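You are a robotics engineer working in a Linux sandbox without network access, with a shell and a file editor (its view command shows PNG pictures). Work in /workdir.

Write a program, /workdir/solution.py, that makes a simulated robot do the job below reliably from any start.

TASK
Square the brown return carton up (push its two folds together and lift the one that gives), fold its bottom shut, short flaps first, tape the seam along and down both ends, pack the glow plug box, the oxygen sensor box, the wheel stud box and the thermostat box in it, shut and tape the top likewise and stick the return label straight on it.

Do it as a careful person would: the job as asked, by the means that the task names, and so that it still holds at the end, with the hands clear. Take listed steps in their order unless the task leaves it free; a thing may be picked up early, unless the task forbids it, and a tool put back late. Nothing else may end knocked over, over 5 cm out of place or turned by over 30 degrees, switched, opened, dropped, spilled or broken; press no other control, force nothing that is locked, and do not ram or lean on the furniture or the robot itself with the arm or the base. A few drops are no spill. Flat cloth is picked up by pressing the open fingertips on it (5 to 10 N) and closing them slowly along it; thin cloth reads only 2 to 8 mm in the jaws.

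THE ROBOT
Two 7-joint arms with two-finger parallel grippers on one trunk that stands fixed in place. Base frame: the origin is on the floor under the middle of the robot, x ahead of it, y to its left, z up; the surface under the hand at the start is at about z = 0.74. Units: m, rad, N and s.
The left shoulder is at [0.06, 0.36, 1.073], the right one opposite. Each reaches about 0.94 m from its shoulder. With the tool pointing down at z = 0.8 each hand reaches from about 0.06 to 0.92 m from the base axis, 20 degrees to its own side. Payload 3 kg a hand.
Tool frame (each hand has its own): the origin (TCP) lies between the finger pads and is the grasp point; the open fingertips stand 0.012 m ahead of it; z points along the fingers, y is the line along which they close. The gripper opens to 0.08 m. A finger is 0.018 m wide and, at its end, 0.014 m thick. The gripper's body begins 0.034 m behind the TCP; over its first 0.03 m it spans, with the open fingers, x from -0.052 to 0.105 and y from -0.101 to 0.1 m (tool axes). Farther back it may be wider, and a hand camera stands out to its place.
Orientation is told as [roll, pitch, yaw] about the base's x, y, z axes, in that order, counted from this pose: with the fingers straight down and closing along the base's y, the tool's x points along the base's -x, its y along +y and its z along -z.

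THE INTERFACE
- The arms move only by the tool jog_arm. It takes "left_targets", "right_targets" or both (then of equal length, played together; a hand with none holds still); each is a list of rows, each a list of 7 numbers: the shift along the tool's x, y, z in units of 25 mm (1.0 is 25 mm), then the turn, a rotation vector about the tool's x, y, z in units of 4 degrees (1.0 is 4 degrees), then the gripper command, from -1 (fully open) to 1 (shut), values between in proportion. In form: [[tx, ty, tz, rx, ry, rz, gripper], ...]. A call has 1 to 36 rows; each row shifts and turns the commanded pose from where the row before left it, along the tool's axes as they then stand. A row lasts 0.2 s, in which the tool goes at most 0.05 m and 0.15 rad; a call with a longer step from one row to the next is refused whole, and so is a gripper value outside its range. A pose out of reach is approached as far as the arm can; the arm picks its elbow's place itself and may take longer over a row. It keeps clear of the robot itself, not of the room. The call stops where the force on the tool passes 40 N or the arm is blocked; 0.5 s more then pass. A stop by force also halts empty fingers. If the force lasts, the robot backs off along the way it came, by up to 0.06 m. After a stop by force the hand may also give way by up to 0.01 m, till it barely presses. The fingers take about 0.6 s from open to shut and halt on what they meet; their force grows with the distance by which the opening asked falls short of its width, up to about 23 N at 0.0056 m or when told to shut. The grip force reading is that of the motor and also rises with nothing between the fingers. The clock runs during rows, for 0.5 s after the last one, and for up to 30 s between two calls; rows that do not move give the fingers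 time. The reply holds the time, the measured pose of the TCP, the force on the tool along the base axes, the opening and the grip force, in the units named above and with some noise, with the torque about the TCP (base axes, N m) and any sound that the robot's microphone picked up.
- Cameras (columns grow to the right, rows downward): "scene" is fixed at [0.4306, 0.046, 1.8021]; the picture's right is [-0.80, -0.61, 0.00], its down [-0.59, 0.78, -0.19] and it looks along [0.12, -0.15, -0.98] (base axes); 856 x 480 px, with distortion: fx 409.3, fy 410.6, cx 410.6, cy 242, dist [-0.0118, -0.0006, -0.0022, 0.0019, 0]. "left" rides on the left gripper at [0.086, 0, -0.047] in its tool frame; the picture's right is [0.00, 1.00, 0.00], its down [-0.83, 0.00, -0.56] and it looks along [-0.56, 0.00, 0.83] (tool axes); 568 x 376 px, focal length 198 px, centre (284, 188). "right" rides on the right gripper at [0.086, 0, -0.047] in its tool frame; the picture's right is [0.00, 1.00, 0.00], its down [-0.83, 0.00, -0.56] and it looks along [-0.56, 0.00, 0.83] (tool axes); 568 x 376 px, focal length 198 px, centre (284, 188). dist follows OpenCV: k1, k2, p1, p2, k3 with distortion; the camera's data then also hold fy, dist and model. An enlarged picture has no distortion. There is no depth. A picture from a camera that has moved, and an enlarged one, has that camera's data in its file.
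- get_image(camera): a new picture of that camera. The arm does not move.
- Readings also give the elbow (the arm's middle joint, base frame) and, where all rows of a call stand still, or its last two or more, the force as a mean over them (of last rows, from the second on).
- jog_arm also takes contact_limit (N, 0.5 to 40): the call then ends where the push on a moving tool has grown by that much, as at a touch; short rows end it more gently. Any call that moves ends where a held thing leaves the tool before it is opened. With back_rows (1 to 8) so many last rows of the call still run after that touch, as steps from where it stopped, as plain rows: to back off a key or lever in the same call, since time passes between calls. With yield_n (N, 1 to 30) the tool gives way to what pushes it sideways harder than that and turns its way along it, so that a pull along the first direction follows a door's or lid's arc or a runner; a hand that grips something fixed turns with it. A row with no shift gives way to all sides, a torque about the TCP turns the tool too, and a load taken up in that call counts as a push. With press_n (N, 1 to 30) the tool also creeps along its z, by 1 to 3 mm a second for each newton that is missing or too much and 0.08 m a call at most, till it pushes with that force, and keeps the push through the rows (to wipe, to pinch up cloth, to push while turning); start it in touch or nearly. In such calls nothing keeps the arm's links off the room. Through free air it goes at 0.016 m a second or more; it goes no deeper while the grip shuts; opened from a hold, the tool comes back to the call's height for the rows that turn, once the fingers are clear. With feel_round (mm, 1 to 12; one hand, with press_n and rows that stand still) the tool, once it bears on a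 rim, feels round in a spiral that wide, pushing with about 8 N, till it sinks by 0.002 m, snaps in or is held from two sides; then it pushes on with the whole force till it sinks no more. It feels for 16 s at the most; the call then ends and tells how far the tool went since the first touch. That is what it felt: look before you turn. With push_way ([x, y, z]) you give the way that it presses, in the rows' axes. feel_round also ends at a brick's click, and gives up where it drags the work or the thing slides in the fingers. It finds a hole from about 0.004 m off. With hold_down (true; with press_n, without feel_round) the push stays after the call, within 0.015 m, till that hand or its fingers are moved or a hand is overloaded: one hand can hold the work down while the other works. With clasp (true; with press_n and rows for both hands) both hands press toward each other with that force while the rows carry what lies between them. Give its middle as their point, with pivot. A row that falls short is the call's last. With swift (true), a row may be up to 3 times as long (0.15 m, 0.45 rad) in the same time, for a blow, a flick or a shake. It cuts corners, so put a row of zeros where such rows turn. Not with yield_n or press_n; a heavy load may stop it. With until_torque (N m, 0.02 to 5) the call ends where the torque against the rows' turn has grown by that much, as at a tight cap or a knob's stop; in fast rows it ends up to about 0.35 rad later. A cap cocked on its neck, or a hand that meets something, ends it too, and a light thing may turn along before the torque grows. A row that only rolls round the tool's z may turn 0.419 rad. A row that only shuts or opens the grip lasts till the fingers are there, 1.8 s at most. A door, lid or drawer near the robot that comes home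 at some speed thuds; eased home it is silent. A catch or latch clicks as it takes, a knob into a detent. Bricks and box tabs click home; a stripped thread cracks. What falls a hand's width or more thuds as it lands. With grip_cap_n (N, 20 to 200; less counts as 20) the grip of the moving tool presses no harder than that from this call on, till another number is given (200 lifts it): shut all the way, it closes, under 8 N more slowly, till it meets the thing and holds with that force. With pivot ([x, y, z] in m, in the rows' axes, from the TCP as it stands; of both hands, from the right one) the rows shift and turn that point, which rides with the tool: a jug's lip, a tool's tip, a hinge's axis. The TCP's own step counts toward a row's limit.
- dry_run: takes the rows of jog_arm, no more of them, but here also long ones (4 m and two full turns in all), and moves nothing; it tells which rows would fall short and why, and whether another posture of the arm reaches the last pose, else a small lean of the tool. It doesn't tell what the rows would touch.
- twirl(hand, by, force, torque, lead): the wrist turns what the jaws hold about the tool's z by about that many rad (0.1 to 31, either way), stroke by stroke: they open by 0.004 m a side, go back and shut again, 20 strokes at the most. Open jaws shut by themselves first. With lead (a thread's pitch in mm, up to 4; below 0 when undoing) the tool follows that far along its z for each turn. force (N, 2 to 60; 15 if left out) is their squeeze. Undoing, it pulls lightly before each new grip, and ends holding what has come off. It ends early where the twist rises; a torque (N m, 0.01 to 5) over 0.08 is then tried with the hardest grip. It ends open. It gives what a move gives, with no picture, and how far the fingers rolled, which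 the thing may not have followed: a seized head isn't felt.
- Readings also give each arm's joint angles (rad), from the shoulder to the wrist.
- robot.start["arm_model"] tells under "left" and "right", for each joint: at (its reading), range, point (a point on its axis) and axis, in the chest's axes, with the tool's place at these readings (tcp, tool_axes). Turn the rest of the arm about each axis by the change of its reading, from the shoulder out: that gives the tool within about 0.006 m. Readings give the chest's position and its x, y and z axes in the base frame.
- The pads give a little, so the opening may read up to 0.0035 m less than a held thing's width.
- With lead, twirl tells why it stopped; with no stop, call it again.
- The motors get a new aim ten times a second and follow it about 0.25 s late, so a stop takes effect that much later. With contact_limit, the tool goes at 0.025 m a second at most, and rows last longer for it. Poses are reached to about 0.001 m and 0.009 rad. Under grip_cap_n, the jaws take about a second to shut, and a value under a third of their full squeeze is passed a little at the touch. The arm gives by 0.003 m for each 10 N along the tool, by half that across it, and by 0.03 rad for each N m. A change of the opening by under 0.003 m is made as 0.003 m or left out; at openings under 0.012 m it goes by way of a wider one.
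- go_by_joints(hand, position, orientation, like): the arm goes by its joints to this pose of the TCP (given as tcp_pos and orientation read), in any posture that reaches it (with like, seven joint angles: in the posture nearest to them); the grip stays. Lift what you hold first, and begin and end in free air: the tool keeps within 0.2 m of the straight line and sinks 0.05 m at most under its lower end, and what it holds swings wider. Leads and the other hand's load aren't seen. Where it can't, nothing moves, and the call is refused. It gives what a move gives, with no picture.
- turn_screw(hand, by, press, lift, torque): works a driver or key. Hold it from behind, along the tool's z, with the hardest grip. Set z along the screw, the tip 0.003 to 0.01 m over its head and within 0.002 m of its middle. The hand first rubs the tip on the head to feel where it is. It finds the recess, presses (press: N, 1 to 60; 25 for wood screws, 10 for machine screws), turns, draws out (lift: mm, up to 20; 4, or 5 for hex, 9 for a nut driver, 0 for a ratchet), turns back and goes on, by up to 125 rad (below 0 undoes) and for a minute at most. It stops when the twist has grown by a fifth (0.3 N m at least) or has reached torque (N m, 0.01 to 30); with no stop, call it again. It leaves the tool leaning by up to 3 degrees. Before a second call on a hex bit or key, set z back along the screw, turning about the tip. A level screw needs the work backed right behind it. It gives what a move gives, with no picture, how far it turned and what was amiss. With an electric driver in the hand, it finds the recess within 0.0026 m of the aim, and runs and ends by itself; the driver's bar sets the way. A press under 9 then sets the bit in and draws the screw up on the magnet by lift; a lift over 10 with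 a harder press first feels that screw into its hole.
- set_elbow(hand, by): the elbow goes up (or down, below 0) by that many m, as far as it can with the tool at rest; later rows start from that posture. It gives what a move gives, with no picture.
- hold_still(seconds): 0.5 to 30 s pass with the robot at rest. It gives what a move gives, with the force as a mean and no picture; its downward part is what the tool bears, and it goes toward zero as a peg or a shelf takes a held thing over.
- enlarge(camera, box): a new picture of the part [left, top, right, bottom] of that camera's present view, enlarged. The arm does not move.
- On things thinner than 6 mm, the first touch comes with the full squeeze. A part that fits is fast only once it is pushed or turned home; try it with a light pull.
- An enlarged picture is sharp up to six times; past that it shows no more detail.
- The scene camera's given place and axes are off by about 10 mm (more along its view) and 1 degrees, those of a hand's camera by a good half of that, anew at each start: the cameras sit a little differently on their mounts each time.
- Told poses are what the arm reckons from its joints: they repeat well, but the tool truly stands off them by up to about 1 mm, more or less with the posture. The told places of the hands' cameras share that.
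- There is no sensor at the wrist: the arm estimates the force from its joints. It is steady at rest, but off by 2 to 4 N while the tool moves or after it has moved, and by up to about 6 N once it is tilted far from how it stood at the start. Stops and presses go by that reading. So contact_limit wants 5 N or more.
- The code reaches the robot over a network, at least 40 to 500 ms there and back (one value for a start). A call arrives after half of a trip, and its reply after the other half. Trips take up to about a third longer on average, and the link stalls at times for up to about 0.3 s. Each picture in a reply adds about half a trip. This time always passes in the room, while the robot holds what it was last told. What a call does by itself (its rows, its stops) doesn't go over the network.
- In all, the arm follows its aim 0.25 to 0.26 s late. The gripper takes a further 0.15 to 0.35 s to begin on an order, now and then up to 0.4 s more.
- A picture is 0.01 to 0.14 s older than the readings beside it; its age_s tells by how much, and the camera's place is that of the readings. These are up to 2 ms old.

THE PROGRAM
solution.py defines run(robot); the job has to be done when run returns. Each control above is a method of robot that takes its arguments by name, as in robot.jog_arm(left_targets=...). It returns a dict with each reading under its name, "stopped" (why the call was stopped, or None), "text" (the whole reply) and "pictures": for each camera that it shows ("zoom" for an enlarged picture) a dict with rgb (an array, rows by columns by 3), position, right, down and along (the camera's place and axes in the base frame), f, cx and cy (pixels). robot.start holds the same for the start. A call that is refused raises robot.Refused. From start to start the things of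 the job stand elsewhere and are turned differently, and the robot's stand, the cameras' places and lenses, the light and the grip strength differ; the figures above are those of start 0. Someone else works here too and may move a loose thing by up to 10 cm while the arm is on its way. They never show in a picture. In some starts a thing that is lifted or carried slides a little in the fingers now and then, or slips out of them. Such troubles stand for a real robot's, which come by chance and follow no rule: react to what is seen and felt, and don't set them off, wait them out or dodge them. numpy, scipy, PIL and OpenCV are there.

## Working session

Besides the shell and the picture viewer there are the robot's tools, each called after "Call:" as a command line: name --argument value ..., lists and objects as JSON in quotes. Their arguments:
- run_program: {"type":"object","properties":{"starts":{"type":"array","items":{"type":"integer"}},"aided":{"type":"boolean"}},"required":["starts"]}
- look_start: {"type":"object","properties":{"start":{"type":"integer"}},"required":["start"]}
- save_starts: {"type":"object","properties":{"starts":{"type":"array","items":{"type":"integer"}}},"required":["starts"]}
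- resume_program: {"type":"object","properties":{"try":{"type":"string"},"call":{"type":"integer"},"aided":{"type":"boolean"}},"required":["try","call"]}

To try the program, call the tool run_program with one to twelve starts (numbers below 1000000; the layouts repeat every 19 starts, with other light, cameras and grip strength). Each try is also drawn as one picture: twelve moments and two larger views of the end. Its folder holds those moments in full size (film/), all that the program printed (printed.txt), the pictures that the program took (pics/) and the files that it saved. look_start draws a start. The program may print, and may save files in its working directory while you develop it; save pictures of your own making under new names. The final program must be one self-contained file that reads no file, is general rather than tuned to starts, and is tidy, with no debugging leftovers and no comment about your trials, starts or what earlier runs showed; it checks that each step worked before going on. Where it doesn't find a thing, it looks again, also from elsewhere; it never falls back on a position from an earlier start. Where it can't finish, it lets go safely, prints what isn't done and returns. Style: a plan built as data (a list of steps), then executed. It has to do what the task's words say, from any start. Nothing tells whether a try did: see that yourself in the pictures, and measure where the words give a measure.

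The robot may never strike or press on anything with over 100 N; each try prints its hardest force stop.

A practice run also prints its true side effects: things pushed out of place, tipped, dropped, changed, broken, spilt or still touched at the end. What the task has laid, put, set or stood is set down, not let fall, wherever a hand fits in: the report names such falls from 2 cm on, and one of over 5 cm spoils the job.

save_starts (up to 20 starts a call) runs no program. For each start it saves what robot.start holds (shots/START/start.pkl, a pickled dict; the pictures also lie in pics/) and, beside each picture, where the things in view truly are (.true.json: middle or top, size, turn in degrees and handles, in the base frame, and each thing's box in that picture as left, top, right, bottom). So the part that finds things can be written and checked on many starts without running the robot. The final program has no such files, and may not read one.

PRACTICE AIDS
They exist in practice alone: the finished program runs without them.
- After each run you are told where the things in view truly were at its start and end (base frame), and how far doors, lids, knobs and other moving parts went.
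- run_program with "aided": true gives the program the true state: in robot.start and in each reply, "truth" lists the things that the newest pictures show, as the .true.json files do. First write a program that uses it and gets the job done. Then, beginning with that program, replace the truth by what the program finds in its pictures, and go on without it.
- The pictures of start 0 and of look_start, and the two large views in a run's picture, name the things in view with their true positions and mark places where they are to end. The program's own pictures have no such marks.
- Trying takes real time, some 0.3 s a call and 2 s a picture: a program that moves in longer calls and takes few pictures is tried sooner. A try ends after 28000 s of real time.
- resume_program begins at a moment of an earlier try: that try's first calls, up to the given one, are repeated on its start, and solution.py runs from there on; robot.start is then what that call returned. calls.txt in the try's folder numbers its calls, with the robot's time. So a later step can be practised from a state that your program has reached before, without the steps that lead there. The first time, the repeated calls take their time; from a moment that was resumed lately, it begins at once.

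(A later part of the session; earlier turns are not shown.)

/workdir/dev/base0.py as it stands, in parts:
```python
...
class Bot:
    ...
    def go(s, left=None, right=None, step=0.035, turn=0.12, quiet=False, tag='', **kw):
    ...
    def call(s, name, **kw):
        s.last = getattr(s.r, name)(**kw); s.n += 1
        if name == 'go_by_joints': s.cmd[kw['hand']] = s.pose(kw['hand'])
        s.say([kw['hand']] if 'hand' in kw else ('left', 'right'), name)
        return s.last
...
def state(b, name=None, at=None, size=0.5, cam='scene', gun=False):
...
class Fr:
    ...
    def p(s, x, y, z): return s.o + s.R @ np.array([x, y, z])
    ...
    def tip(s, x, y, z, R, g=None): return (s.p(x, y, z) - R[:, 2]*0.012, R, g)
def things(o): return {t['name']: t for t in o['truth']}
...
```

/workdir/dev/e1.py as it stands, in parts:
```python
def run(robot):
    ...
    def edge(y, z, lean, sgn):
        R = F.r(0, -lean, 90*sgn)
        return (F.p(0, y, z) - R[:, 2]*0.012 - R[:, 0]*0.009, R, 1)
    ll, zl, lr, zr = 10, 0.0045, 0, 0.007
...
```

```bash
cd /workdir/dev; ./L | sed 's/[bflr][bt]f=-\?0 //g; s/ gap=0.0//' | grep -v ' l e='; ./M 3 560 s50 s100 e0
```

```text
#3  r e=[-0.4,-0.0,4.3] a=0.2 F=[-3.6,-0.1,9.7]
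#4 2 r e=[-0.1,-5.1,6.0] a=0.3 F=[-3.7,-10.7,11.8]
#6   S s2 bw=178 lw=2 root=[0.597,-0.259,0.742] yaw=-98.0 tilt=0
#7 3 r e=[0.3,-3.2,3.4] a=0.3 F=[-3.5,-8.3,7.4]
#8   S s3 bw=178 lw=2 root=[0.597,-0.259,0.742] yaw=-98.0 tilt=0
#9 4 r e=[-0.0,-0.6,0.4] a=0.3 F=[-2.4,-3.3,1.5]
#10   S s4 bw=178 lw=2 root=[0.597,-0.259,0.742] yaw=-98.0 tilt=0
#11 6 r e=[-1.0,0.6,-0.4] a=0.2 F=[-2.0,1.9,-2.1]
#12   S s6 bw=178 lw=2 root=[0.597,-0.26,0.742] yaw=-98.0 tilt=0
#13 8 r e=[-1.0,0.0,-0.5] a=0.2 F=[-1.3,0.7,-0.8]
#14   S s8 bw=178 lw=2 root=[0.596,-0.258,0.742] yaw=-98.0 tilt=0
#15 12 r e=[-0.3,0.4,-0.3] a=0.2 F=[-1.8,-0.9,-2.3]
#16   S s12 bw=178 lw=2 root=[0.597,-0.254,0.742] yaw=-98.0 tilt=0
#17 16 r e=[-0.7,1.0,-0.2] a=0.2 F=[0.6,-0.8,-0.9]
#18   S s16 bw=178 lw=2 root=[0.597,-0.253,0.742] yaw=-98.0 tilt=0
#19 22 r e=[-1.1,-0.2,-0.3] a=0.2 F=[-1.2,0.4,0.6]
#20   S s22 bw=178 lw=2 root=[0.597,-0.253,0.742] yaw=-98.0 tilt=0
#21 30 r e=[-0.7,0.3,-0.6] a=0.2 F=[0.3,0.6,0.7]
#22   S s30 bw=178 lw=2 root=[0.597,-0.251,0.742] yaw=-98.0 tilt=0
#23 40 r e=[-1.1,0.1,-0.4] a=0.2 F=[-0.9,-0.7,-1.4]
#24   S s40 bw=178 lw=2 root=[0.597,-0.251,0.742] yaw=-98.0 tilt=0
#25 50 r e=[-0.6,0.5,-0.2] a=0.2 F=[-1.0,-0.3,-0.6]
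#26   S s50 bw=178 lw=2 root=[0.597,-0.25,0.742] yaw=-98.0 tilt=0
#27 60 r e=[-0.7,-0.1,0.5] a=0.2 F=[-1.0,0.1,-0.4]
#28   S s60 bw=178 lw=2 root=[0.597,-0.249,0.742] yaw=-98.0 tilt=0
#29 70 r e=[0.1,0.1,0.2] a=0.2 F=[-2.6,-1.0,1.0]
#30   S s70 bw=178 lw=2 root=[0.599,-0.234,0.742] yaw=-98.0 tilt=0
#31 80 r e=[-0.1,0.2,0.5] a=0.2 F=[0.0,-0.3,0.4]
#32   S s80 bw=178 lw=2 root=[0.601,-0.222,0.742] yaw=-98.0 tilt=0
#33 90 r e=[-0.3,0.5,0.3] a=0.3 F=[-1.5,0.8,-1.1]
#34   S s90 bw=178 lw=2 root=[0.603,-0.21,0.742] yaw=-98.0 tilt=0
#35 100 r e=[-0.4,0.4,-0.1] a=0.2 F=[-0.8,-0.1,-0.5]
#36   S s100 bw=178 lw=2 root=[0.605,-0.198,0.742] yaw=-98.0 tilt=0
#37 90 r e=[-0.7,-0.1,0.3] a=0.2 F=[-1.1,-0.1,-0.4]
#38   S None bw=178 lw=2 root=[0.605,-0.198,0.742] yaw=-98.0 tilt=0
#39 80 r e=[-0.8,-0.0,-0.0] a=0.2 F=[-1.4,-1.1,-0.6]
#40   S None bw=178 lw=2 root=[0.605,-0.198,0.742] yaw=-98.0 tilt=0
#41 70 r e=[-0.5,0.2,-0.2] a=0.3 F=[-0.7,0.6,-1.1]
#42   S None bw=178 lw=2 root=[0.605,-0.198,0.742] yaw=-98.0 tilt=0
#43 60 r e=[-0.8,0.1,0.2] a=0.2 F=[-0.7,1.2,-2.0]
#44   S None bw=178 lw=2 root=[0.605,-0.198,0.742] yaw=-98.0 tilt=0
#45 50 r e=[-0.8,0.1,0.3] a=0.2 F=[-0.9,0.1,0.3]
#46   S None bw=178 lw=2 root=[0.605,-0.198,0.742] yaw=-98.0 tilt=0
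#47 40 r e=[-0.4,-0.0,0.5] a=0.3 F=[0.4,0.5,-2.0]
#48   S None bw=178 lw=2 root=[0.605,-0.198,0.742] yaw=-98.0 tilt=0
#49  r e=[-0.9,-0.8,0.3] a=0.3 F=[-1.6,0.0,-2.4]
#50   S e0 bw=178 lw=2 root=[0.605,-0.198,0.742] yaw=-98.0 tilt=0
#51   S e1 bw=178 lw=2 root=[0.605,-0.198,0.742] yaw=-98.0 tilt=0
```

View /workdir/view/a.png

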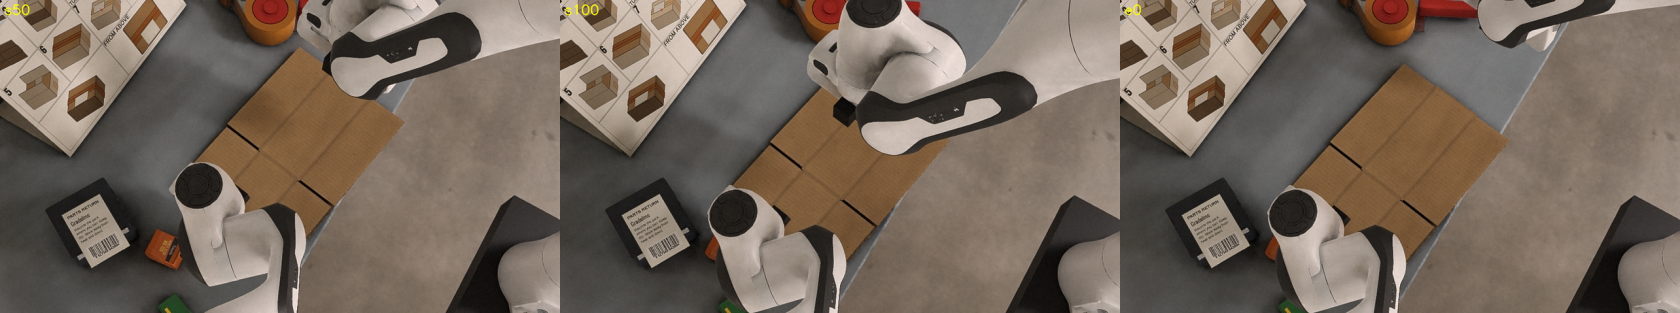

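```bash
cd /workdir/dev; sed -i 's/- R\[:, 0\]\*0.009/+ R[:, 0]*0.009/' e1.py; cat base0.py e1.py > ../solution.py
```

```text
(no output)
```

Call:
run_program --starts '[12]' --aided true

```text
start 12: the program ran to its end; ended at 47 s after 52 calls; force stops 3, the hardest at 46 N; side effects: none; picture: runs/009_start12/film.png
truly, at the start (base frame, m): brown return carton middle [0.596, -0.26, 0.742], turned -98.0 degrees; glow plug box middle [0.579, 0.056, 0.754], turned -21.0 degrees; brown return carton inside top [0.552, -0.253, 0.828], turned -98.0 degrees; oxygen sensor box middle [0.533, 0.187, 0.762], turned 28.0 degrees; wheel stud box middle [0.679, -0.04, 0.76], turned 98.0 degrees; thermostat box middle [0.667, 0.234, 0.765], turned -20.0 degrees; return label middle [0.792, 0.004, 0.815], turned -116.0 degrees; brown return carton left wall middle [0.601, -0.225, 0.749], turned to 2.0 degrees (shut 90.0, open 0.0); brown return carton left bottom flap middle [0.512, -0.212, 0.749], turned to 0.0 degrees (shut 90.0, open 0.0); brown return carton front bottom flap middle [0.503, -0.246, 0.742], turned to 0.0 degrees (shut 90.0, open 0.0); brown return carton back wall middle [0.571, -0.428, 0.752], turned to 178.0 degrees (shut 90.0, open 0.0); brown return carton back bottom flap middle [0.479, -0.414, 0.752], turned to 0.0 degrees (shut 90.0, open 0.0); brown return carton left top flap middle [0.69, -0.238, 0.749], turned to 0.0 degrees (shut 90.0, open 0.0); brown return carton front top flap middle [0.689, -0.274, 0.742], turned to 0.0 degrees (shut 90.0, open 0.0); brown return carton back top flap middle [0.664, -0.442, 0.752], turned to 0.0 degrees (shut 90.0, open 0.0); label feeder middle [0.815, -0.007, 0.777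], turned -116.0 degrees
truly, at the end (base frame, m): brown return carton middle [0.605, -0.21, 0.742], turned -99.0 degrees; glow plug box middle [0.579, 0.056, 0.754], turned -21.0 degrees; brown return carton inside top [0.561, -0.203, 0.828], turned -99.0 degrees; oxygen sensor box middle [0.533, 0.187, 0.762], turned 28.0 degrees; wheel stud box middle [0.679, -0.04, 0.76], turned 98.0 degrees; thermostat box middle [0.667, 0.234, 0.765], turned -20.0 degrees; return label middle [0.792, 0.004, 0.815], turned -116.0 degrees; brown return carton left wall middle [0.611, -0.169, 0.777], turned to 21.5 degrees (shut 90.0, open 0.0); brown return carton left top flap middle [0.7, -0.182, 0.777], turned to -0.0 degrees (shut 90.0, open 0.0); brown return carton left bottom flap middle [0.522, -0.155, 0.777], turned to 0.0 degrees (shut 90.0, open 0.0); brown return carton front top flap middle [0.698, -0.224, 0.742], turned to 0.1 degrees (shut 90.0, open 0.0); brown return carton front bottom flap middle [0.512, -0.196, 0.742], turned to 0.0 degrees (shut 90.0, open 0.0); brown return carton right wall middle [0.575, -0.408, 0.773], turned to 21.5 degrees (shut 90.0, open 0.0); label feeder middle [0.815, -0.007, 0.777], turned -116.0 degrees; brown return carton right top flap middle [0.664, -0.421, 0.773], turned to -0.0 degrees (shut 90.0, open 0.0); brown return carton right bottom flap middle [0.486, -0.394, 0.773], turned to -0.0 degrees (shut 90.0, open 0.0)
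truly, parts that move: brown return carton left wall turns from 90 (shut) to 0 (open) degrees: 2 at the start, 2 to 81.7 on the way, 21.5 at the end; brown return carton left bottom flap turns from 90 (shut) to 0 (open) degrees: 0 at the start, 0 to 0 on the way, 0 at the end; brown return carton front bottom flap turns from 90 (shut) to 0 (open) degrees: 0 at the start, 0 to 0 on the way, 0 at the end; brown return carton back wall turns from 90 (shut) to 0 (open) degrees: 178 at the start, 98.3 to 178 on the way, 158.5 at the end; brown return carton back bottom flap turns from 90 (shut) to 0 (open) degrees: 0 at the start, 0 to 0 on the way, 0 at the end; brown return carton left top flap turns from 90 (shut) to 0 (open) degrees: 0 at the start, 0 to 0 on the way, -0 at the end; brown return carton front top flap turns from 90 (shut) to 0 (open) degrees: 0 at the start, 0 to 0.1 on the way, 0.1 at the end; brown return carton back top flap turns from 90 (shut) to 0 (open) degrees: 0 at the start, 0 to 0 on the way, 0 at the end
```

```bash
cd /workdir/dev; ./L | sed 's/[bflr][bt]f=-\?0 //g; s/ gap=0.0//; s/ yaw.*//; s/ bw=[0-9.]*//' | grep -v ' l e='; ./M 3 560 s50 s100 e0
```

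```text
#3  r e=[-0.6,0.5,-0.4] a=0.2 F=[-1.1,1.0,-1.6]
#4 2 r e=[-2.8,-12.3,0.9] a=1.2 F=[-4.9,-29.0,-1.0]
#6   S s2 lw=2.1 root=[0.599,-0.26,0.742]
#7 3 r e=[-2.8,-12.3,0.8] a=1.2 F=[-4.3,-26.6,1.2]
#8   S s3 lw=3.1 root=[0.599,-0.26,0.742]
#9 4 r e=[-2.9,-12.0,0.9] a=1.2 F=[-6.1,-27.2,-0.1]
#10   S s4 lw=4.1 root=[0.599,-0.26,0.742]
#11 6 r e=[-2.5,-10.4,1.5] a=1.1 F=[-3.8,-20.6,-1.0]
#12   S s6 lw=6.3 root=[0.599,-0.26,0.742]
#13 8 r e=[-2.6,-7.4,0.8] a=0.9 F=[-4.4,-16.3,0.1]
#14   S s8 lw=8.1 root=[0.598,-0.26,0.742]
#15 12 r e=[-1.6,-5.0,0.4] a=0.7 F=[-2.6,-10.3,-0.6]
#16   S s12 lw=11.5 root=[0.597,-0.26,0.742]
#17 16 r e=[-1.4,-4.3,0.2] a=0.5 F=[-3.3,-10.4,-0.7]
#18   S s16 lw=15 root=[0.598,-0.26,0.742]
#19 22 r e=[-1.2,-3.2,0.6] a=0.4 F=[-2.2,-7.8,-0.7]
#20   S s22 lw=20.6 root=[0.597,-0.26,0.742]
#21 30 r e=[-0.6,-3.0,1.0] a=0.3 F=[-1.1,-6.8,3.0]
#22   S s30 lw=28.3 root=[0.597,-0.26,0.742]
#23 40 r e=[-0.5,-3.9,1.9] a=0.4 F=[-2.9,-9.0,3.0]
#24   S s40 lw=36.9 root=[0.597,-0.259,0.742]
#25 50 r e=[-0.4,-6.0,4.8] a=0.4 F=[-3.3,-12.3,9.3]
#26   S s50 lw=45.3 root=[0.598,-0.258,0.742]
#27 60 r e=[0.3,-7.6,10.6] a=0.6 F=[-4.2,-16.4,21.1]
#28   S s60 lw=54.7 root=[0.598,-0.257,0.742]
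#29 70 r e=[1.6,-6.8,11.1] a=0.7 F=[-4.6,-14.9,22.6]
#30   S s70 lw=60 root=[0.6,-0.243,0.742]
#31 80 r e=[1.4,-7.1,13.5] a=0.7 F=[-4.3,-16.1,27.5]
#32   S s80 lw=67.8 root=[0.602,-0.236,0.742]
#33 90 r e=[0.9,-20.1,16.7] a=0.9 F=[-2.8,-2.2,-0.1]
   ! stopped in row 4 (right hand): the force on the tool passed its limit at 45 N (the readings are from after the stop); the commanded pose is now the measured one
#34   S s90 lw=72.6 root=[0.603,-0.234,0.742]
#35 100 r e=[2.0,-22.1,25.0] a=1.2 F=[-3.4,-3.2,3.6]
   ! stopped in row 6 (right hand): the force on the tool passed its limit at 46 N (the readings are from after the stop); the commanded pose is now the measured one
#36   S s100 lw=81.6 root=[0.604,-0.232,0.742]
#37 90 r e=[6.0,-0.9,20.7] a=1.6 F=[-1.9,-1.5,2.8]003
   ! stopped in row 4 (right hand): the force on the tool passed its limit at 45 N (the readings are from after the stop); the commanded pose is now the measured one
#38   S None lw=78.1 root=[0.605,-0.23,0.742]
#39 80 r e=[0.5,-2.5,3.2] a=0.3 F=[-0.4,-8.2,8.3]
#40   S None lw=59.3 root=[0.605,-0.21,0.742]
#41 70 r e=[-0.7,0.5,-0.3] a=0.2 F=[-0.8,0.8,-1.3]
#42   S None lw=46.7 root=[0.604,-0.21,0.746]
#43 60 r e=[-0.0,0.4,-0.1] a=0.2 F=[-1.7,-0.8,-1.1]
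#44   S None ftf=0.1 lw=21.5 root=[0.605,-0.21,0.742]
#45 50 r e=[-0.2,0.1,0.2] a=0.2 F=[-0.6,-1.5,0.1]
#46   S None ftf=0.1 lw=21.5 root=[0.605,-0.21,0.742]
#47 40 r e=[0.1,0.9,-0.4] a=0.2 F=[-2.0,0.4,-0.8]
#48   S None ftf=0.1 lw=21.5 root=[0.605,-0.21,0.742]
#49  r e=[-0.4,0.1,0.6] a=0.2 F=[-0.5,0.2,-2.2]
#50   S e0 ftf=0.1 lw=21.5 root=[0.605,-0.21,0.742]
#51   S e1 ftf=0.1 lw=21.5 root=[0.605,-0.21,0.742]
```

View /workdir/view/a.png

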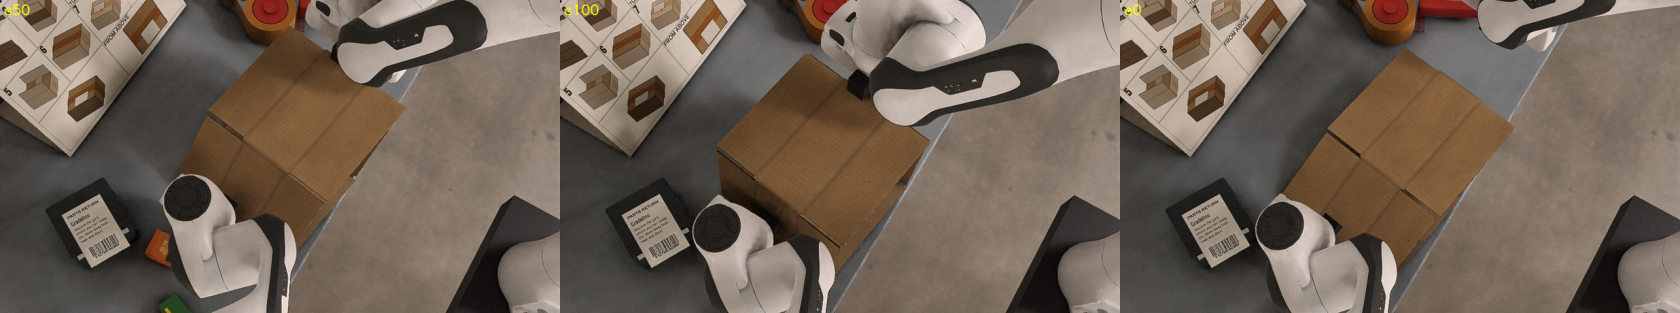

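```bash
cd /workdir/dev; cat > e1.py <<'EOF'
def run(robot):
    b = Bot(robot)
    T = things(robot.start)
    c = T['brown return carton']
    F = Fr(c['centre'], (c['yaw']+90)*D)
    b.go(left=F.tip(0, 0.16, 0.2, F.r(0,0,-90), 1), right=F.tip(0, -0.32, 0.2, F.r(0,0,90), 1), quiet=True)
    def edge(y, z, lean, sgn):
        R = F.r(0, -lean, 90*sgn)
        return (F.p(0, y, z) - R[:, 2]*0.012 + R[:, 0]*0.009, R, 1)
    ll, zl, lr, zr = 10, 0.0045, 0, 0.002
    b.go(left=edge(0.13, 0.03, ll, -1), right=edge(-0.30, 0.03, lr, 1), quiet=True)
    b.go(left=edge(0.128, zl, ll, -1), right=edge(-0.298, zr, lr, 1), step=0.01)
    def L(th, pre):
        over = max(0, 0.036 + 0.004 - 0.068/np.tan(th*D)) if th > 30 else 0
        return edge(0.121+over-pre, zl, ll, -1)
    def R(th, pre, low):
        t = th*D
        if th <= 90: return edge(-0.122-0.17*np.cos(t)-0.002*np.sin(t)+pre, 0.004+0.17*np.sin(t)-low, 0, 1)
        r = 0.17-low
        return edge(-0.12-r*np.cos(t)-0.004*np.sin(t), 0.004+r*np.sin(t)-0.004*np.cos(t), 0, 1)
    for seq in (((2, 0.015, 0.008), (3, 0.015, 0.008), (4, 0.015, 0.008), (6, 0.012, 0.008)), ((8, 0.009, 0.008), (12, 0.006, 0.008), (16, 0.004, 0.008), (22, 0.003, 0.008), (30, 0.002, 0.008)), ((40, 0.001, 0.008), (50, 0.000, 0.008), (60, 0.000, 0.008)), ((70, 0, 0.008), (80, 0, 0.008), (90, 0, 0.008))):
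        b.go(left=[L(*s[:2]) for s in seq], right=[R(*s) for s in seq], step=0.003 if seq[0][0] < 5 else 0.008, tag=str(seq[-1][0]))
        state(b)
    b.go(right=R(91, 0, 0.014), step=0.004, tag='down')
    state(b)
    b.go(left=edge(0.2, 0.05, 0, -1), step=0.01, quiet=True); b.go(left=edge(0.3, 0.2, 0, -1), quiet=True)
    state(b, 's90', F.p(0, -0.05, 0.05), 0.6)
    cur = 90
    for top in (110, 130, 145, 160):
        b.go(right=[R(t, 0, 0.014) for t in range(cur+5, top+1, 5)], step=0.01, tag=str(top))
        S = state(b, f's{top}', F.p(0, -0.05, 0.05), 0.6)
        cur = top-65
        b.go(right=[R(t, 0, 0.014) for t in range(top-5, cur-1, -5)], step=0.01, tag=str(cur))
        state(b)
    b.go(right=F.tip(0, -0.33, 0.2, F.r(0,0,90)), step=0.02)
    state(b, 'e0', F.p(0, -0.05, 0.05), 0.6)
    b.call('hold_still', seconds=20)
    state(b, 'e1')
EOF
cat base0.py e1.py > ../solution.py
```

```text
(no output)
```

Call:
run_program --starts '[12]' --aided true

```text
start 12: the program ran to its end; ended at 96 s after 37 calls; force stops 0; side effects: none; picture: runs/010_start12/film.png
truly, at the start (base frame, m): brown return carton middle [0.596, -0.26, 0.742], turned -98.0 degrees; glow plug box middle [0.579, 0.056, 0.754], turned -21.0 degrees; brown return carton inside top [0.552, -0.253, 0.828], turned -98.0 degrees; oxygen sensor box middle [0.533, 0.187, 0.762], turned 28.0 degrees; wheel stud box middle [0.679, -0.04, 0.76], turned 98.0 degrees; thermostat box middle [0.667, 0.234, 0.765], turned -20.0 degrees; return label middle [0.792, 0.004, 0.815], turned -116.0 degrees; brown return carton left wall middle [0.601, -0.225, 0.749], turned to 2.0 degrees (shut 90.0, open 0.0); brown return carton left bottom flap middle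 [0.512, -0.212, 0.749], turned to 0.0 degrees (shut 90.0, open 0.0); brown return carton front bottom flap middle [0.503, -0.246, 0.742], turned to 0.0 degrees (shut 90.0, open 0.0); brown return carton back wall middle [0.571, -0.428, 0.752], turned to 178.0 degrees (shut 90.0, open 0.0); brown return carton back bottom flap middle [0.479, -0.414, 0.752], turned to 0.0 degrees (shut 90.0, open 0.0); brown return carton left top flap middle [0.69, -0.238, 0.749], turned to 0.0 degrees (shut 90.0, open 0.0); brown return carton front top flap middle [0.689, -0.274, 0.742], turned to 0.0 degrees (shut 90.0, open 0.0); brown return carton back top flap middle [0.664, -0.442, 0.752], turned to 0.0 degrees (shut 90.0, open 0.0); label feeder middle [0.815, -0.007, 0.777], turned -116.0 degrees
truly, at the end (base frame, m): brown return carton middle [0.607, -0.181, 0.742], turned -98.0 degrees; glow plug box middle [0.579, 0.056, 0.754], turned -21.0 degrees; brown return carton inside top [0.563, -0.174, 0.828], turned -98.0 degrees; oxygen sensor box middle [0.533, 0.187, 0.762], turned 28.0 degrees; wheel stud box middle [0.68, -0.038, 0.76], turned 95.0 degrees; thermostat box middle [0.667, 0.234, 0.765], turned -20.0 degrees; return label middle [0.792, 0.004, 0.815], turned -116.0 degrees; label feeder middle [0.815, -0.007, 0.777], turned -116.0 degrees; brown return carton left wall middle [0.612, -0.141, 0.772], turned to 18.2 degrees (shut 90.0, open 0.0); brown return carton left bottom flap middle [0.523, -0.129, 0.772], turned to 0.0 degrees (shut 90.0, open 0.0); brown return carton left top flap middle [0.701, -0.154, 0.772], turned to -0.0 degrees (shut 90.0, open 0.0); brown return carton right wall middle [0.579, -0.38, 0.768], turned to 18.2 degrees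 (shut 90.0, open 0.0); red tape gun middle [0.75, -0.6, 0.769], turned 29.0 degrees; brown return carton right top flap middle [0.668, -0.393, 0.768], turned to -0.0 degrees (shut 90.0, open 0.0); brown return carton back wall middle [0.584, -0.341, 0.799], turned to 161.8 degrees (shut 90.0, open 0.0); brown return carton right bottom flap middle [0.49, -0.367, 0.768], turned to -0.0 degrees (shut 90.0, open 0.0)
truly, parts that move: brown return carton left wall turns from 90 (shut) to 0 (open) degrees: 2 at the start, 2 to 88.7 on the way, 18.2 at the end; brown return carton left bottom flap turns from 90 (shut) to 0 (open) degrees: 0 at the start, 0 to 0 on the way, 0 at the end; brown return carton front bottom flap turns from 90 (shut) to 0 (open) degrees: 0 at the start, 0 to 0 on the way, 0 at the end; brown return carton back wall turns from 90 (shut) to 0 (open) degrees: 178 at the start, 91.3 to 178 on the way, 161.8 at the end; brown return carton back bottom flap turns from 90 (shut) to 0 (open) degrees: 0 at the start, 0 to 0 on the way, 0 at the end; brown return carton left top flap turns from 90 (shut) to 0 (open) degrees: 0 at the start, 0 to 0 on the way, -0 at the end; brown return carton front top flap turns from 90 (shut) to 0 (open) degrees: 0 at the start, 0 to 0.1 on the way, 0.1 at the end; brown return carton back top flap turns from 90 (shut) to 0 (open) degrees: 0 at the start, 0 to 0 on the way, 0 at the end
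```

```bash
cd /workdir/dev; ./L | sed 's/[bflr][bt]f=-\?0 //g; s/ gap=0.0//; s/ bw=[0-9.]*//' | grep -v ' l e='; ./M 3 560 s90 s145 e0
```

```text
#3  r e=[-0.7,0.1,-0.1] a=0.3 F=[-1.9,-0.4,-0.9]
#4 6 r e=[-2.9,-9.9,0.7] a=0.8 F=[-2.7,-22.3,0.7]
#5   S None lw=6.1 root=[0.598,-0.26,0.742] yaw=-99.0 tilt=0
#6 30 r e=[-0.7,-2.4,0.4] a=0.2 F=[-0.4,-5.5,-0.2]
#7   S None lw=27.5 root=[0.597,-0.26,0.744] yaw=-98.0 tilt=1
#8 60 r e=[-0.3,-0.8,0.2] a=0.2 F=[-0.9,-2.0,-0.7]
#9   S None lw=60.3 root=[0.597,-0.262,0.742] yaw=-98.0 tilt=0
#10 90 r e=[-0.8,-0.5,0.9] a=0.2 F=[-1.7,-2.5,1.9]
#11   S None lw=86.9 root=[0.598,-0.252,0.742] yaw=-98.0 tilt=0 rtf=-0
#12 down r e=[-1.1,-0.5,0.3] a=0.2 F=[-2.9,-1.3,1.5]
#13   S None lw=88.7 root=[0.597,-0.254,0.742] yaw=-98.0 tilt=0 rtf=-0
#17   S s90 lw=61.9 root=[0.607,-0.185,0.747] yaw=-98.0 tilt=2 rtf=0
#18 110 r e=[-0.2,-0.4,1.4] a=0.1 F=[-0.7,-1.5,3.3]
#19   S s110 lw=82 root=[0.607,-0.184,0.742] yaw=-98.0 tilt=0 rtf=-0
#20 45 r e=[-0.4,-0.6,-0.6] a=0.2 F=[-2.2,0.2,-0.7]
#21   S None lw=25 root=[0.607,-0.183,0.742] yaw=-98.0 tilt=0 rtf=-0
#22 130 r e=[-1.1,-0.5,-0.1] a=0.3 F=[-2.1,-0.7,-0.8]
#23   S s130 ftf=0.1 lw=25 root=[0.607,-0.183,0.742] yaw=-98.0 tilt=0
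#24 65 r e=[-0.2,-0.2,-0.6] a=0.2 F=[-0.5,-0.3,-0.6]
#25   S None lw=25 root=[0.607,-0.183,0.742] yaw=-98.0 tilt=0
#26 145 r e=[-1.1,-0.8,-1.1] a=0.2 F=[-0.3,0.2,-1.1]
#27   S s145 ftf=0.1 lw=25 root=[0.607,-0.183,0.742] yaw=-98.0 tilt=0
#28 80 r e=[-0.7,-0.1,-0.5] a=0.2 F=[-0.8,0.0,-2.6]
#29   S None lw=25 root=[0.607,-0.183,0.742] yaw=-98.0 tilt=0
#30 160 r e=[-0.9,-0.4,-0.7] a=0.3 F=[-1.6,-1.4,0.3]
#31   S s160 ftf=0.1 lw=18.2 root=[0.607,-0.181,0.742] yaw=-98.0 tilt=0
#32 95 r e=[-0.1,-0.3,-1.0] a=0.2 F=[-0.8,1.0,-0.4]
#33   S None ftf=0.1 lw=18.2 root=[0.607,-0.181,0.742] yaw=-98.0 tilt=0
#34  r e=[-0.5,-0.2,-0.2] a=0.2 F=[-0.1,1.4,-0.5]
#35   S e0 lw=18.2 root=[0.607,-0.181,0.742] yaw=-98.0 tilt=0
#36 hold_still r e=[-0.5,-0.0,-0.4] a=0.2 F=[-0.2,1.2,-0.5]
#37   S e1 lw=18.2 root=[0.607,-0.181,0.742] yaw=-98.0 tilt=0
```

View /workdir/view/a.png

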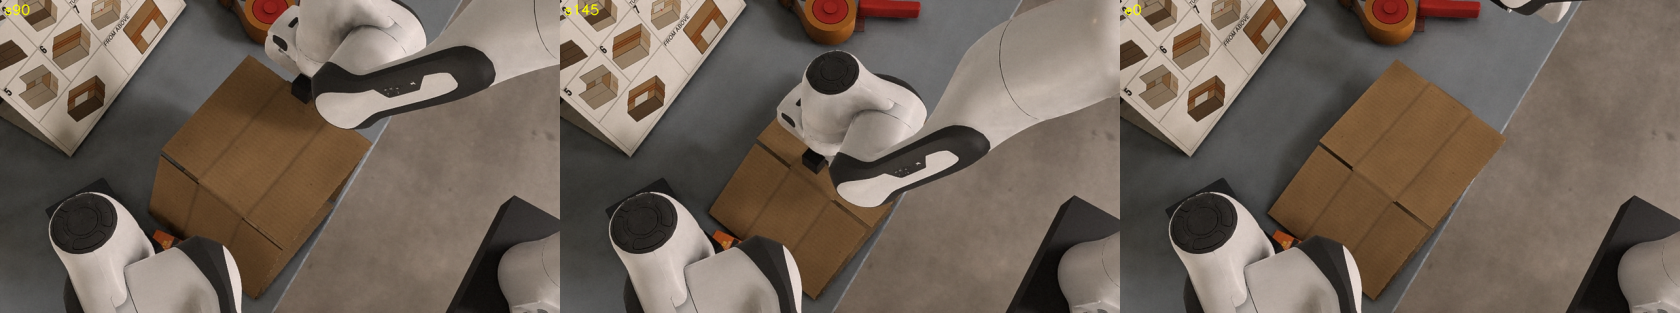

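```bash
cd /workdir/dev; cat > e1.py <<'EOF'
def square_up(b, F, top=115, shift=0.10):
    b.go(left=F.tip(0, 0.16, 0.2, F.r(0,0,-90), 1), right=F.tip(0, -0.32, 0.2, F.r(0,0,90), 1), quiet=True)
    def edge(y, z, lean, sgn):
        R = F.r(0, -lean, 90*sgn)
        return (F.p(0, y, z) - R[:, 2]*0.012 + R[:, 0]*0.009, R, 1)
    b.go(left=edge(0.13, 0.03, 10, -1), right=edge(-0.30, 0.03, 0, 1), quiet=True)
    b.go(left=edge(0.128, 0.0045, 10, -1), right=edge(-0.298, 0.002, 0, 1), step=0.01)
    sh = lambda th: -shift*np.clip((th-20)/60, 0, 1)
    def L(th, pre):
        ll = np.interp(th, [30, 70], [10, 25]); zl = 0.018*np.sin(ll*D)+0.0015
        by = 0.047*np.cos(ll*D)-0.058*np.sin(ll*D); bz = zl+0.058*np.cos(ll*D)+0.047*np.sin(ll*D)
        over = max(0, by + 0.004/np.sin(th*D) - (bz-0.004)/np.tan(th*D)) if th > 30 else 0
        return edge(0.121+over-pre+sh(th), zl, ll, -1)
    def R(th, pre=0, low=0.008):
        t = th*D
        if th <= 90: return edge(-0.122-0.17*np.cos(t)-0.002*np.sin(t)+pre+sh(th), 0.004+0.17*np.sin(t)-low, 0, 1)
        r = 0.17-low
        return edge(-0.12-r*np.cos(t)-0.004*np.sin(t)+sh(th), 0.004+r*np.sin(t)-0.004*np.cos(t), 0, 1)
    for seq in (((2, 0.015), (3, 0.015), (4, 0.015), (6, 0.012)), ((8, 0.009), (12, 0.006), (16, 0.004), (22, 0.003), (30, 0.002)), ((40, 0.001), (50, 0.000), (60, 0.000), (70, 0)), ((80, 0, 0.012), (90, 0, 0.02)), ((100, 0, 0.025), (108, 0, 0.027), (top, 0, 0.03))):
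        b.go(left=[L(*s[:2]) for s in seq], right=[R(*s) for s in seq], step=0.003 if seq[0][0] < 5 else 0.008, tag=str(seq[-1][0]))
        state(b)
    return R, edge
def run(robot):
    b = Bot(robot)
    T = things(robot.start)
    c = T['brown return carton']
    F = Fr(c['centre'], (c['yaw']+90)*D)
    R, edge = square_up(b, F)
    state(b, 's90', F.p(0, -0.1, 0.05), 0.6)
    b.go(left=edge(0.19, 0.06, 25, -1), step=0.01, quiet=True); b.go(left=edge(0.35, 0.2, 0, -1), quiet=True)
    state(b)
    cur = 115
    for top in (135, 150, 165):
        b.go(right=[R(t, 0, 0.03) for t in range(cur+5, top+1, 5)], step=0.01, tag=str(top))
        S = state(b, f's{top}', F.p(0, -0.1, 0.05), 0.6)
    for cur in (135, 115, 100, 85, 70):
        b.go(right=[R(t, 0, 0.03) for t in range(top-5, cur-1, -5)], step=0.01, tag=str(cur)); top = cur
        state(b)
    b.go(right=F.tip(0, -0.36, 0.2, F.r(0,0,90)), step=0.02)
    state(b, 'e0', F.p(0, -0.1, 0.05), 0.6)
    b.call('hold_still', seconds=20)
    state(b, 'e1')
EOF
cat base0.py e1.py > ../solution.py
```

```text
(no output)
```

Call:
run_program --starts '[12]' --aided true

```text
start 12: the program ran to its end; ended at 72 s after 38 calls; force stops 0; side effects: none; picture: runs/011_start12/film.png
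truly, at the start (base frame, m): brown return carton middle [0.596, -0.26, 0.742], turned -98.0 degrees; glow plug box middle [0.579, 0.056, 0.754], turned -21.0 degrees; brown return carton inside top [0.552, -0.253, 0.828], turned -98.0 degrees; oxygen sensor box middle [0.533, 0.187, 0.762], turned 28.0 degrees; wheel stud box middle [0.679, -0.04, 0.76], turned 98.0 degrees; thermostat box middle [0.667, 0.234, 0.765], turned -20.0 degrees; return label middle [0.792, 0.004, 0.815], turned -116.0 degrees; brown return carton left wall middle [0.601, -0.225, 0.749], turned to 2.0 degrees (shut 90.0, open 0.0); brown return carton left bottom flap middle [0.512, -0.212, 0.749], turned to 0.0 degrees (shut 90.0, open 0.0); brown return carton front bottom flap middle [0.503, -0.246, 0.742], turned to 0.0 degrees (shut 90.0, open 0.0); brown return carton back wall middle [0.571, -0.428, 0.752], turned to 178.0 degrees (shut 90.0, open 0.0); brown return carton back bottom flap middle [0.479, -0.414, 0.752], turned to 0.0 degrees (shut 90.0, open 0.0); brown return carton left top flap middle [0.69, -0.238, 0.749], turned to 0.0 degrees (shut 90.0, open 0.0); brown return carton front top flap middle [0.689, -0.274, 0.742], turned to 0.0 degrees (shut 90.0, open 0.0); brown return carton back top flap middle [0.664, -0.442, 0.752], turned to 0.0 degrees (shut 90.0, open 0.0); label feeder middle [0.815, -0.007, 0.777], turned -116.0 degrees
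truly, at the end (base frame, m): brown return carton middle [0.617, -0.064, 0.742], turned -97.0 degrees; glow plug box middle [0.58, 0.083, 0.754], turned -4.0 degrees; brown return carton inside top [0.572, -0.059, 0.828], turned -97.0 degrees; oxygen sensor box middle [0.533, 0.187, 0.762], turned 28.0 degrees; wheel stud box middle [0.692, 0.073, 0.76], turned 80.0 degrees; thermostat box middle [0.667, 0.234, 0.765], turned -20.0 degrees; return label middle [0.817, 0.067, 0.815], turned -145.0 degrees; brown return carton left wall middle [0.621, -0.026, 0.768], turned to 15.6 degrees (shut 90.0, open 0.0); brown return carton left top flap middle [0.71, -0.036, 0.768], turned to 0.8 degrees (shut 90.0, open 0.0); brown return carton left bottom flap middle [0.532, -0.015, 0.768], turned to 0.0 degrees (shut 90.0, open 0.0); label feeder middle [0.832, 0.046, 0.777], turned -145.0 degrees; brown return carton front top flap middle [0.71, -0.075, 0.742], turned to 0.0 degrees (shut 90.0, open 0.0); brown return carton front bottom flap middle [0.523, -0.053, 0.742], turned to 0.2 degrees (shut 90.0, open 0.0); red tape gun middle [0.75, -0.6, 0.769], turned 29.0 degrees; brown return carton back wall middle [0.597, -0.227, 0.791], turned to 164.4 degrees (shut 90.0, open 0.0); brown return carton back top flap middle [0.691, -0.238, 0.791], turned to 0.1 degrees (shut 90.0, open 0.0)
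truly, parts that move: brown return carton left wall turns from 90 (shut) to 0 (open) degrees: 2 at the start, 2 to 108.2 on the way, 15.6 at the end; brown return carton left bottom flap turns from 90 (shut) to 0 (open) degrees: 0 at the start, 0 to 0 on the way, 0 at the end; brown return carton front bottom flap turns from 90 (shut) to 0 (open) degrees: 0 at the start, 0 to 0.2 on the way, 0.2 at the end; brown return carton back wall turns from 90 (shut) to 0 (open) degrees: 178 at the start, 71.8 to 178 on the way, 164.4 at the end; brown return carton back bottom flap turns from 90 (shut) to 0 (open) degrees: 0 at the start, 0 to 0.1 on the way, 0.1 at the end; brown return carton left top flap turns from 90 (shut) to 0 (open) degrees: 0 at the start, 0 to 1.3 on the way, 0.8 at the end; brown return carton front top flap turns from 90 (shut) to 0 (open) degrees: 0 at the start, 0 to 0 on the way, 0 at the end; brown return carton back top flap turns from 90 (shut) to 0 (open) degrees: 0 at the start, 0 to 0.1 on the way, 0.1 at the end
```

```bash
cd /workdir/dev; ./L | sed 's/[bflr][bt]f=-\?0 //g; s/ gap=0.0//; s/ bw=[0-9.]*//' | grep -v ' l e='; ./M 3 560 s90 s150 e0
```

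```text
#3  r e=[-0.7,0.1,-0.1] a=0.3 F=[-1.9,-0.4,-0.9]
#4 6 r e=[-2.9,-9.9,0.7] a=0.8 F=[-2.7,-22.3,0.7]
#5   S None lw=6.1 root=[0.598,-0.26,0.742] yaw=-99.0 tilt=0
#6 30 r e=[-0.8,-1.8,0.0] a=0.2 F=[-1.0,-4.8,-0.3]
#7   S None lw=29.2 root=[0.595,-0.277,0.743] yaw=-98.0 tilt=1
#8 70 r e=[-0.6,-0.2,0.7] a=0.2 F=[0.9,-2.7,-1.3]
#9   S None lw=72.2 root=[0.585,-0.345,0.745] yaw=-98.0 tilt=2
#10 90 r e=[-0.7,-0.7,1.0] a=0.2 F=[-1.0,-3.0,1.4]
#11   S None lw=86.4 root=[0.585,-0.349,0.742] yaw=-98.0 tilt=0
#12 115 r e=[-0.9,-0.5,-0.2] a=0.3 F=[-1.0,-3.6,0.5]
#13   S None bbf=0.1 btf=0.1 fbf=0.2 lw=108.2 root=[0.586,-0.341,0.743] yaw=-98.0 tilt=1 rtf=0
#15   S s90 bbf=0.1 btf=0.1 fbf=0.2 lw=108.2 root=[0.586,-0.341,0.743] yaw=-98.0 tilt=1 rtf=0
#18   S None bbf=0.1 btf=0.1 fbf=0.2 lw=68.5 root=[0.6,-0.238,0.742] yaw=-98.0 tilt=0 rtf=0
#19 135 r e=[-0.8,-0.1,1.0] a=0.3 F=[-1.7,-1.1,2.3]
#20   S s135 bbf=0.1 btf=0.1 lw=59.2 root=[0.608,-0.172,0.742] yaw=-98.0 tilt=0 rtf=0
#21 150 r e=[-1.8,-4.1,1.2] a=0.3 F=[-7.2,-11.0,4.4]
#22   S s150 bbf=0.1 btf=0.1 ltf=1.2 lw=26.8 root=[0.616,-0.094,0.743] yaw=-97.0 tilt=0
#23 165 r e=[-2.0,-2.7,-0.2] a=0.3 F=[-4.0,-6.9,0.9]
#24   S s165 bbf=0.1 btf=0.1 ltf=0.8 lw=13.3 root=[0.617,-0.064,0.742] yaw=-97.0 tilt=0
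#25 135 r e=[-0.3,0.3,-0.5] a=0.2 F=[-1.6,-1.6,-2.5]
#26   S None bbf=0.1 btf=0.1 fbf=0.2 ltf=0.8 lw=15.6 root=[0.617,-0.064,0.742] yaw=-97.0 tilt=0
#27 115 r e=[-0.9,-0.1,-0.2] a=0.3 F=[-0.4,0.0,-0.6]
#28   S None bbf=0.1 btf=0.1 ltf=0.8 lw=15.6 root=[0.617,-0.064,0.742] yaw=-97.0 tilt=0
#29 100 r e=[-0.3,0.1,0.1] a=0.3 F=[-0.9,0.2,-0.7]
#30   S None bbf=0.1 btf=0.1 ltf=0.8 lw=15.6 root=[0.617,-0.064,0.742] yaw=-97.0 tilt=0
#31 85 r e=[-1.0,-0.3,0.1] a=0.2 F=[-0.1,1.1,0.0]
#32   S None bbf=0.1 fbf=0.2 ltf=0.8 lw=15.6 root=[0.617,-0.064,0.742] yaw=-97.0 tilt=0
#33 70 r e=[-0.0,-0.2,0.4] a=0.2 F=[-1.9,0.7,-0.3]
#34   S None bbf=0.1 fbf=0.2 ltf=0.8 lw=15.6 root=[0.617,-0.064,0.742] yaw=-97.0 tilt=0
#35  r e=[-0.7,-0.7,-0.6] a=0.2 F=[-0.4,0.6,-1.0]
#36   S e0 btf=0.1 fbf=0.2 ltf=0.8 lw=15.6 root=[0.617,-0.064,0.742] yaw=-97.0 tilt=0
#37 hold_still r e=[-0.4,-0.7,-0.1] a=0.2 F=[-0.4,-0.6,-0.5]
#38   S e1 btf=0.1 fbf=0.2 ltf=0.8 lw=15.6 root=[0.617,-0.064,0.742] yaw=-97.0 tilt=0
```

View /workdir/view/a.png

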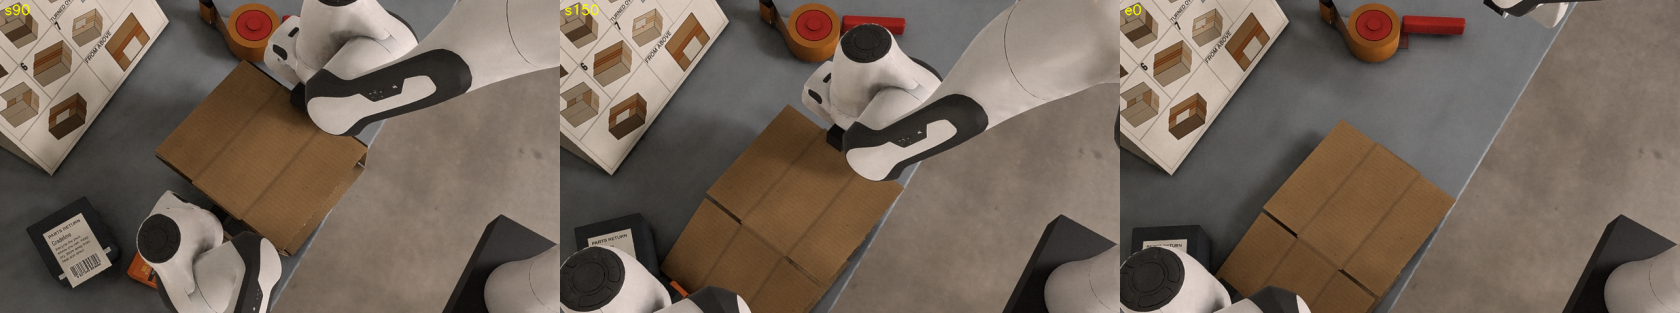

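```bash
cd /workdir/dev; cat > sq.py <<'EOF'
def square_up(b, F, shift=0.10):
    b.go(left=F.tip(0, 0.16, 0.2, F.r(0,0,-90), 1), right=F.tip(0, -0.32, 0.2, F.r(0,0,90), 1), quiet=True)
    def edge(y, z, lean, sgn):
        R = F.r(0, -lean, 90*sgn)
        return (F.p(0, y, z) - R[:, 2]*0.012 + R[:, 0]*0.009, R, 1)
    b.go(left=edge(0.13, 0.03, 10, -1), right=edge(-0.30, 0.03, 0, 1), quiet=True)
    b.go(left=edge(0.128, 0.0045, 10, -1), right=edge(-0.298, 0.002, 0, 1), step=0.01)
    sh = lambda th: -shift*np.clip((th-20)/60, 0, 1)
    def L(th, pre):
        ll = 10; zl = 0.018*np.sin(ll*D)+0.0015
        by = 0.047*np.cos(ll*D)-0.058*np.sin(ll*D); bz = zl+0.058*np.cos(ll*D)+0.047*np.sin(ll*D)
        over = max(0, by + 0.004/np.sin(th*D) - (bz-0.004)/np.tan(th*D)) if th > 30 else 0
        return edge(0.121+over-pre+sh(th), zl, ll, -1)
    def R(th, pre=0, low=0.008):
        t = th*D
        return edge(-0.122-0.17*np.cos(t)-0.002*np.sin(t)+pre+sh(th), 0.004+0.17*np.sin(t)-low, 0, 1)
    def H(th, press=0):
        t = th*D; lam = np.clip(th-95, 0, 25)*D
        rise = min(0.046*np.cos(lam)-0.011*np.sin(lam), 0.058*np.cos(lam)-0.047*np.sin(lam))
        z = 0.008+0.17*np.sin(t) - rise - press
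        return edge(-0.12-0.004/np.sin(t)-(z-0.004)/np.tan(t)-shift, z, -lam/D, 1)
    for seq in (((2, 0.015), (3, 0.015), (4, 0.015), (6, 0.012), (8, 0.009), (12, 0.006), (16, 0.004), (22, 0.003), (30, 0.002)), ((40, 0.001), (50, 0.000), (60, 0.000), (70, 0), (80, 0, 0.012), (88, 0, 0.02), (92, 0, 0.03))):
        b.go(left=[L(*s[:2]) for s in seq], right=[R(*s) for s in seq], step=0.004 if seq[0][0] < 5 else 0.01, tag=str(seq[-1][0]))
    b.go(right=H(92, -0.002), step=0.004, tag='hook'); state(b)
    b.go(right=H(92, 0.003), step=0.004, tag='hook'); state(b)
    b.go(left=edge(0.20-shift, 0.03, 10, -1), step=0.01, quiet=True); b.go(left=edge(0.35, 0.2, 0, -1), quiet=True)
    return H
EOF
cat > e1.py <<'EOF'
def run(robot):
    b = Bot(robot)
    T = things(robot.start)
    c = T['brown return carton']
    F = Fr(c['centre'], (c['yaw']+90)*D)
    H = square_up(b, F)
    state(b, 's90', F.p(0, -0.1, 0.05), 0.6)
    cur = 92
    for top in (100, 110, 125, 140):
        b.go(right=[H(t, 0.003) for t in np.linspace(cur, top, 4)[1:]], step=0.01, tag=str(top)); cur = top
        S = state(b, f's{top}', F.p(0, -0.1, 0.05), 0.6)
    for cur in (125, 115, 105, 95):
        b.go(right=[H(t, 0.0) for t in np.linspace(top, cur, 4)[1:]], step=0.01, tag=str(cur)); top = cur
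        state(b)
    b.go(right=[H(90, -0.01), F.tip(0, -0.28, 0.14, F.r(0,0,90)), F.tip(0, -0.36, 0.15, F.r(0,0,90))], step=0.01)
    state(b, 'e0', F.p(0, -0.1, 0.05), 0.6)
    b.call('hold_still', seconds=20)
    state(b, 'e1')
EOF
cat base0.py sq.py e1.py > ../solution.py
```

```text
(no output)
```

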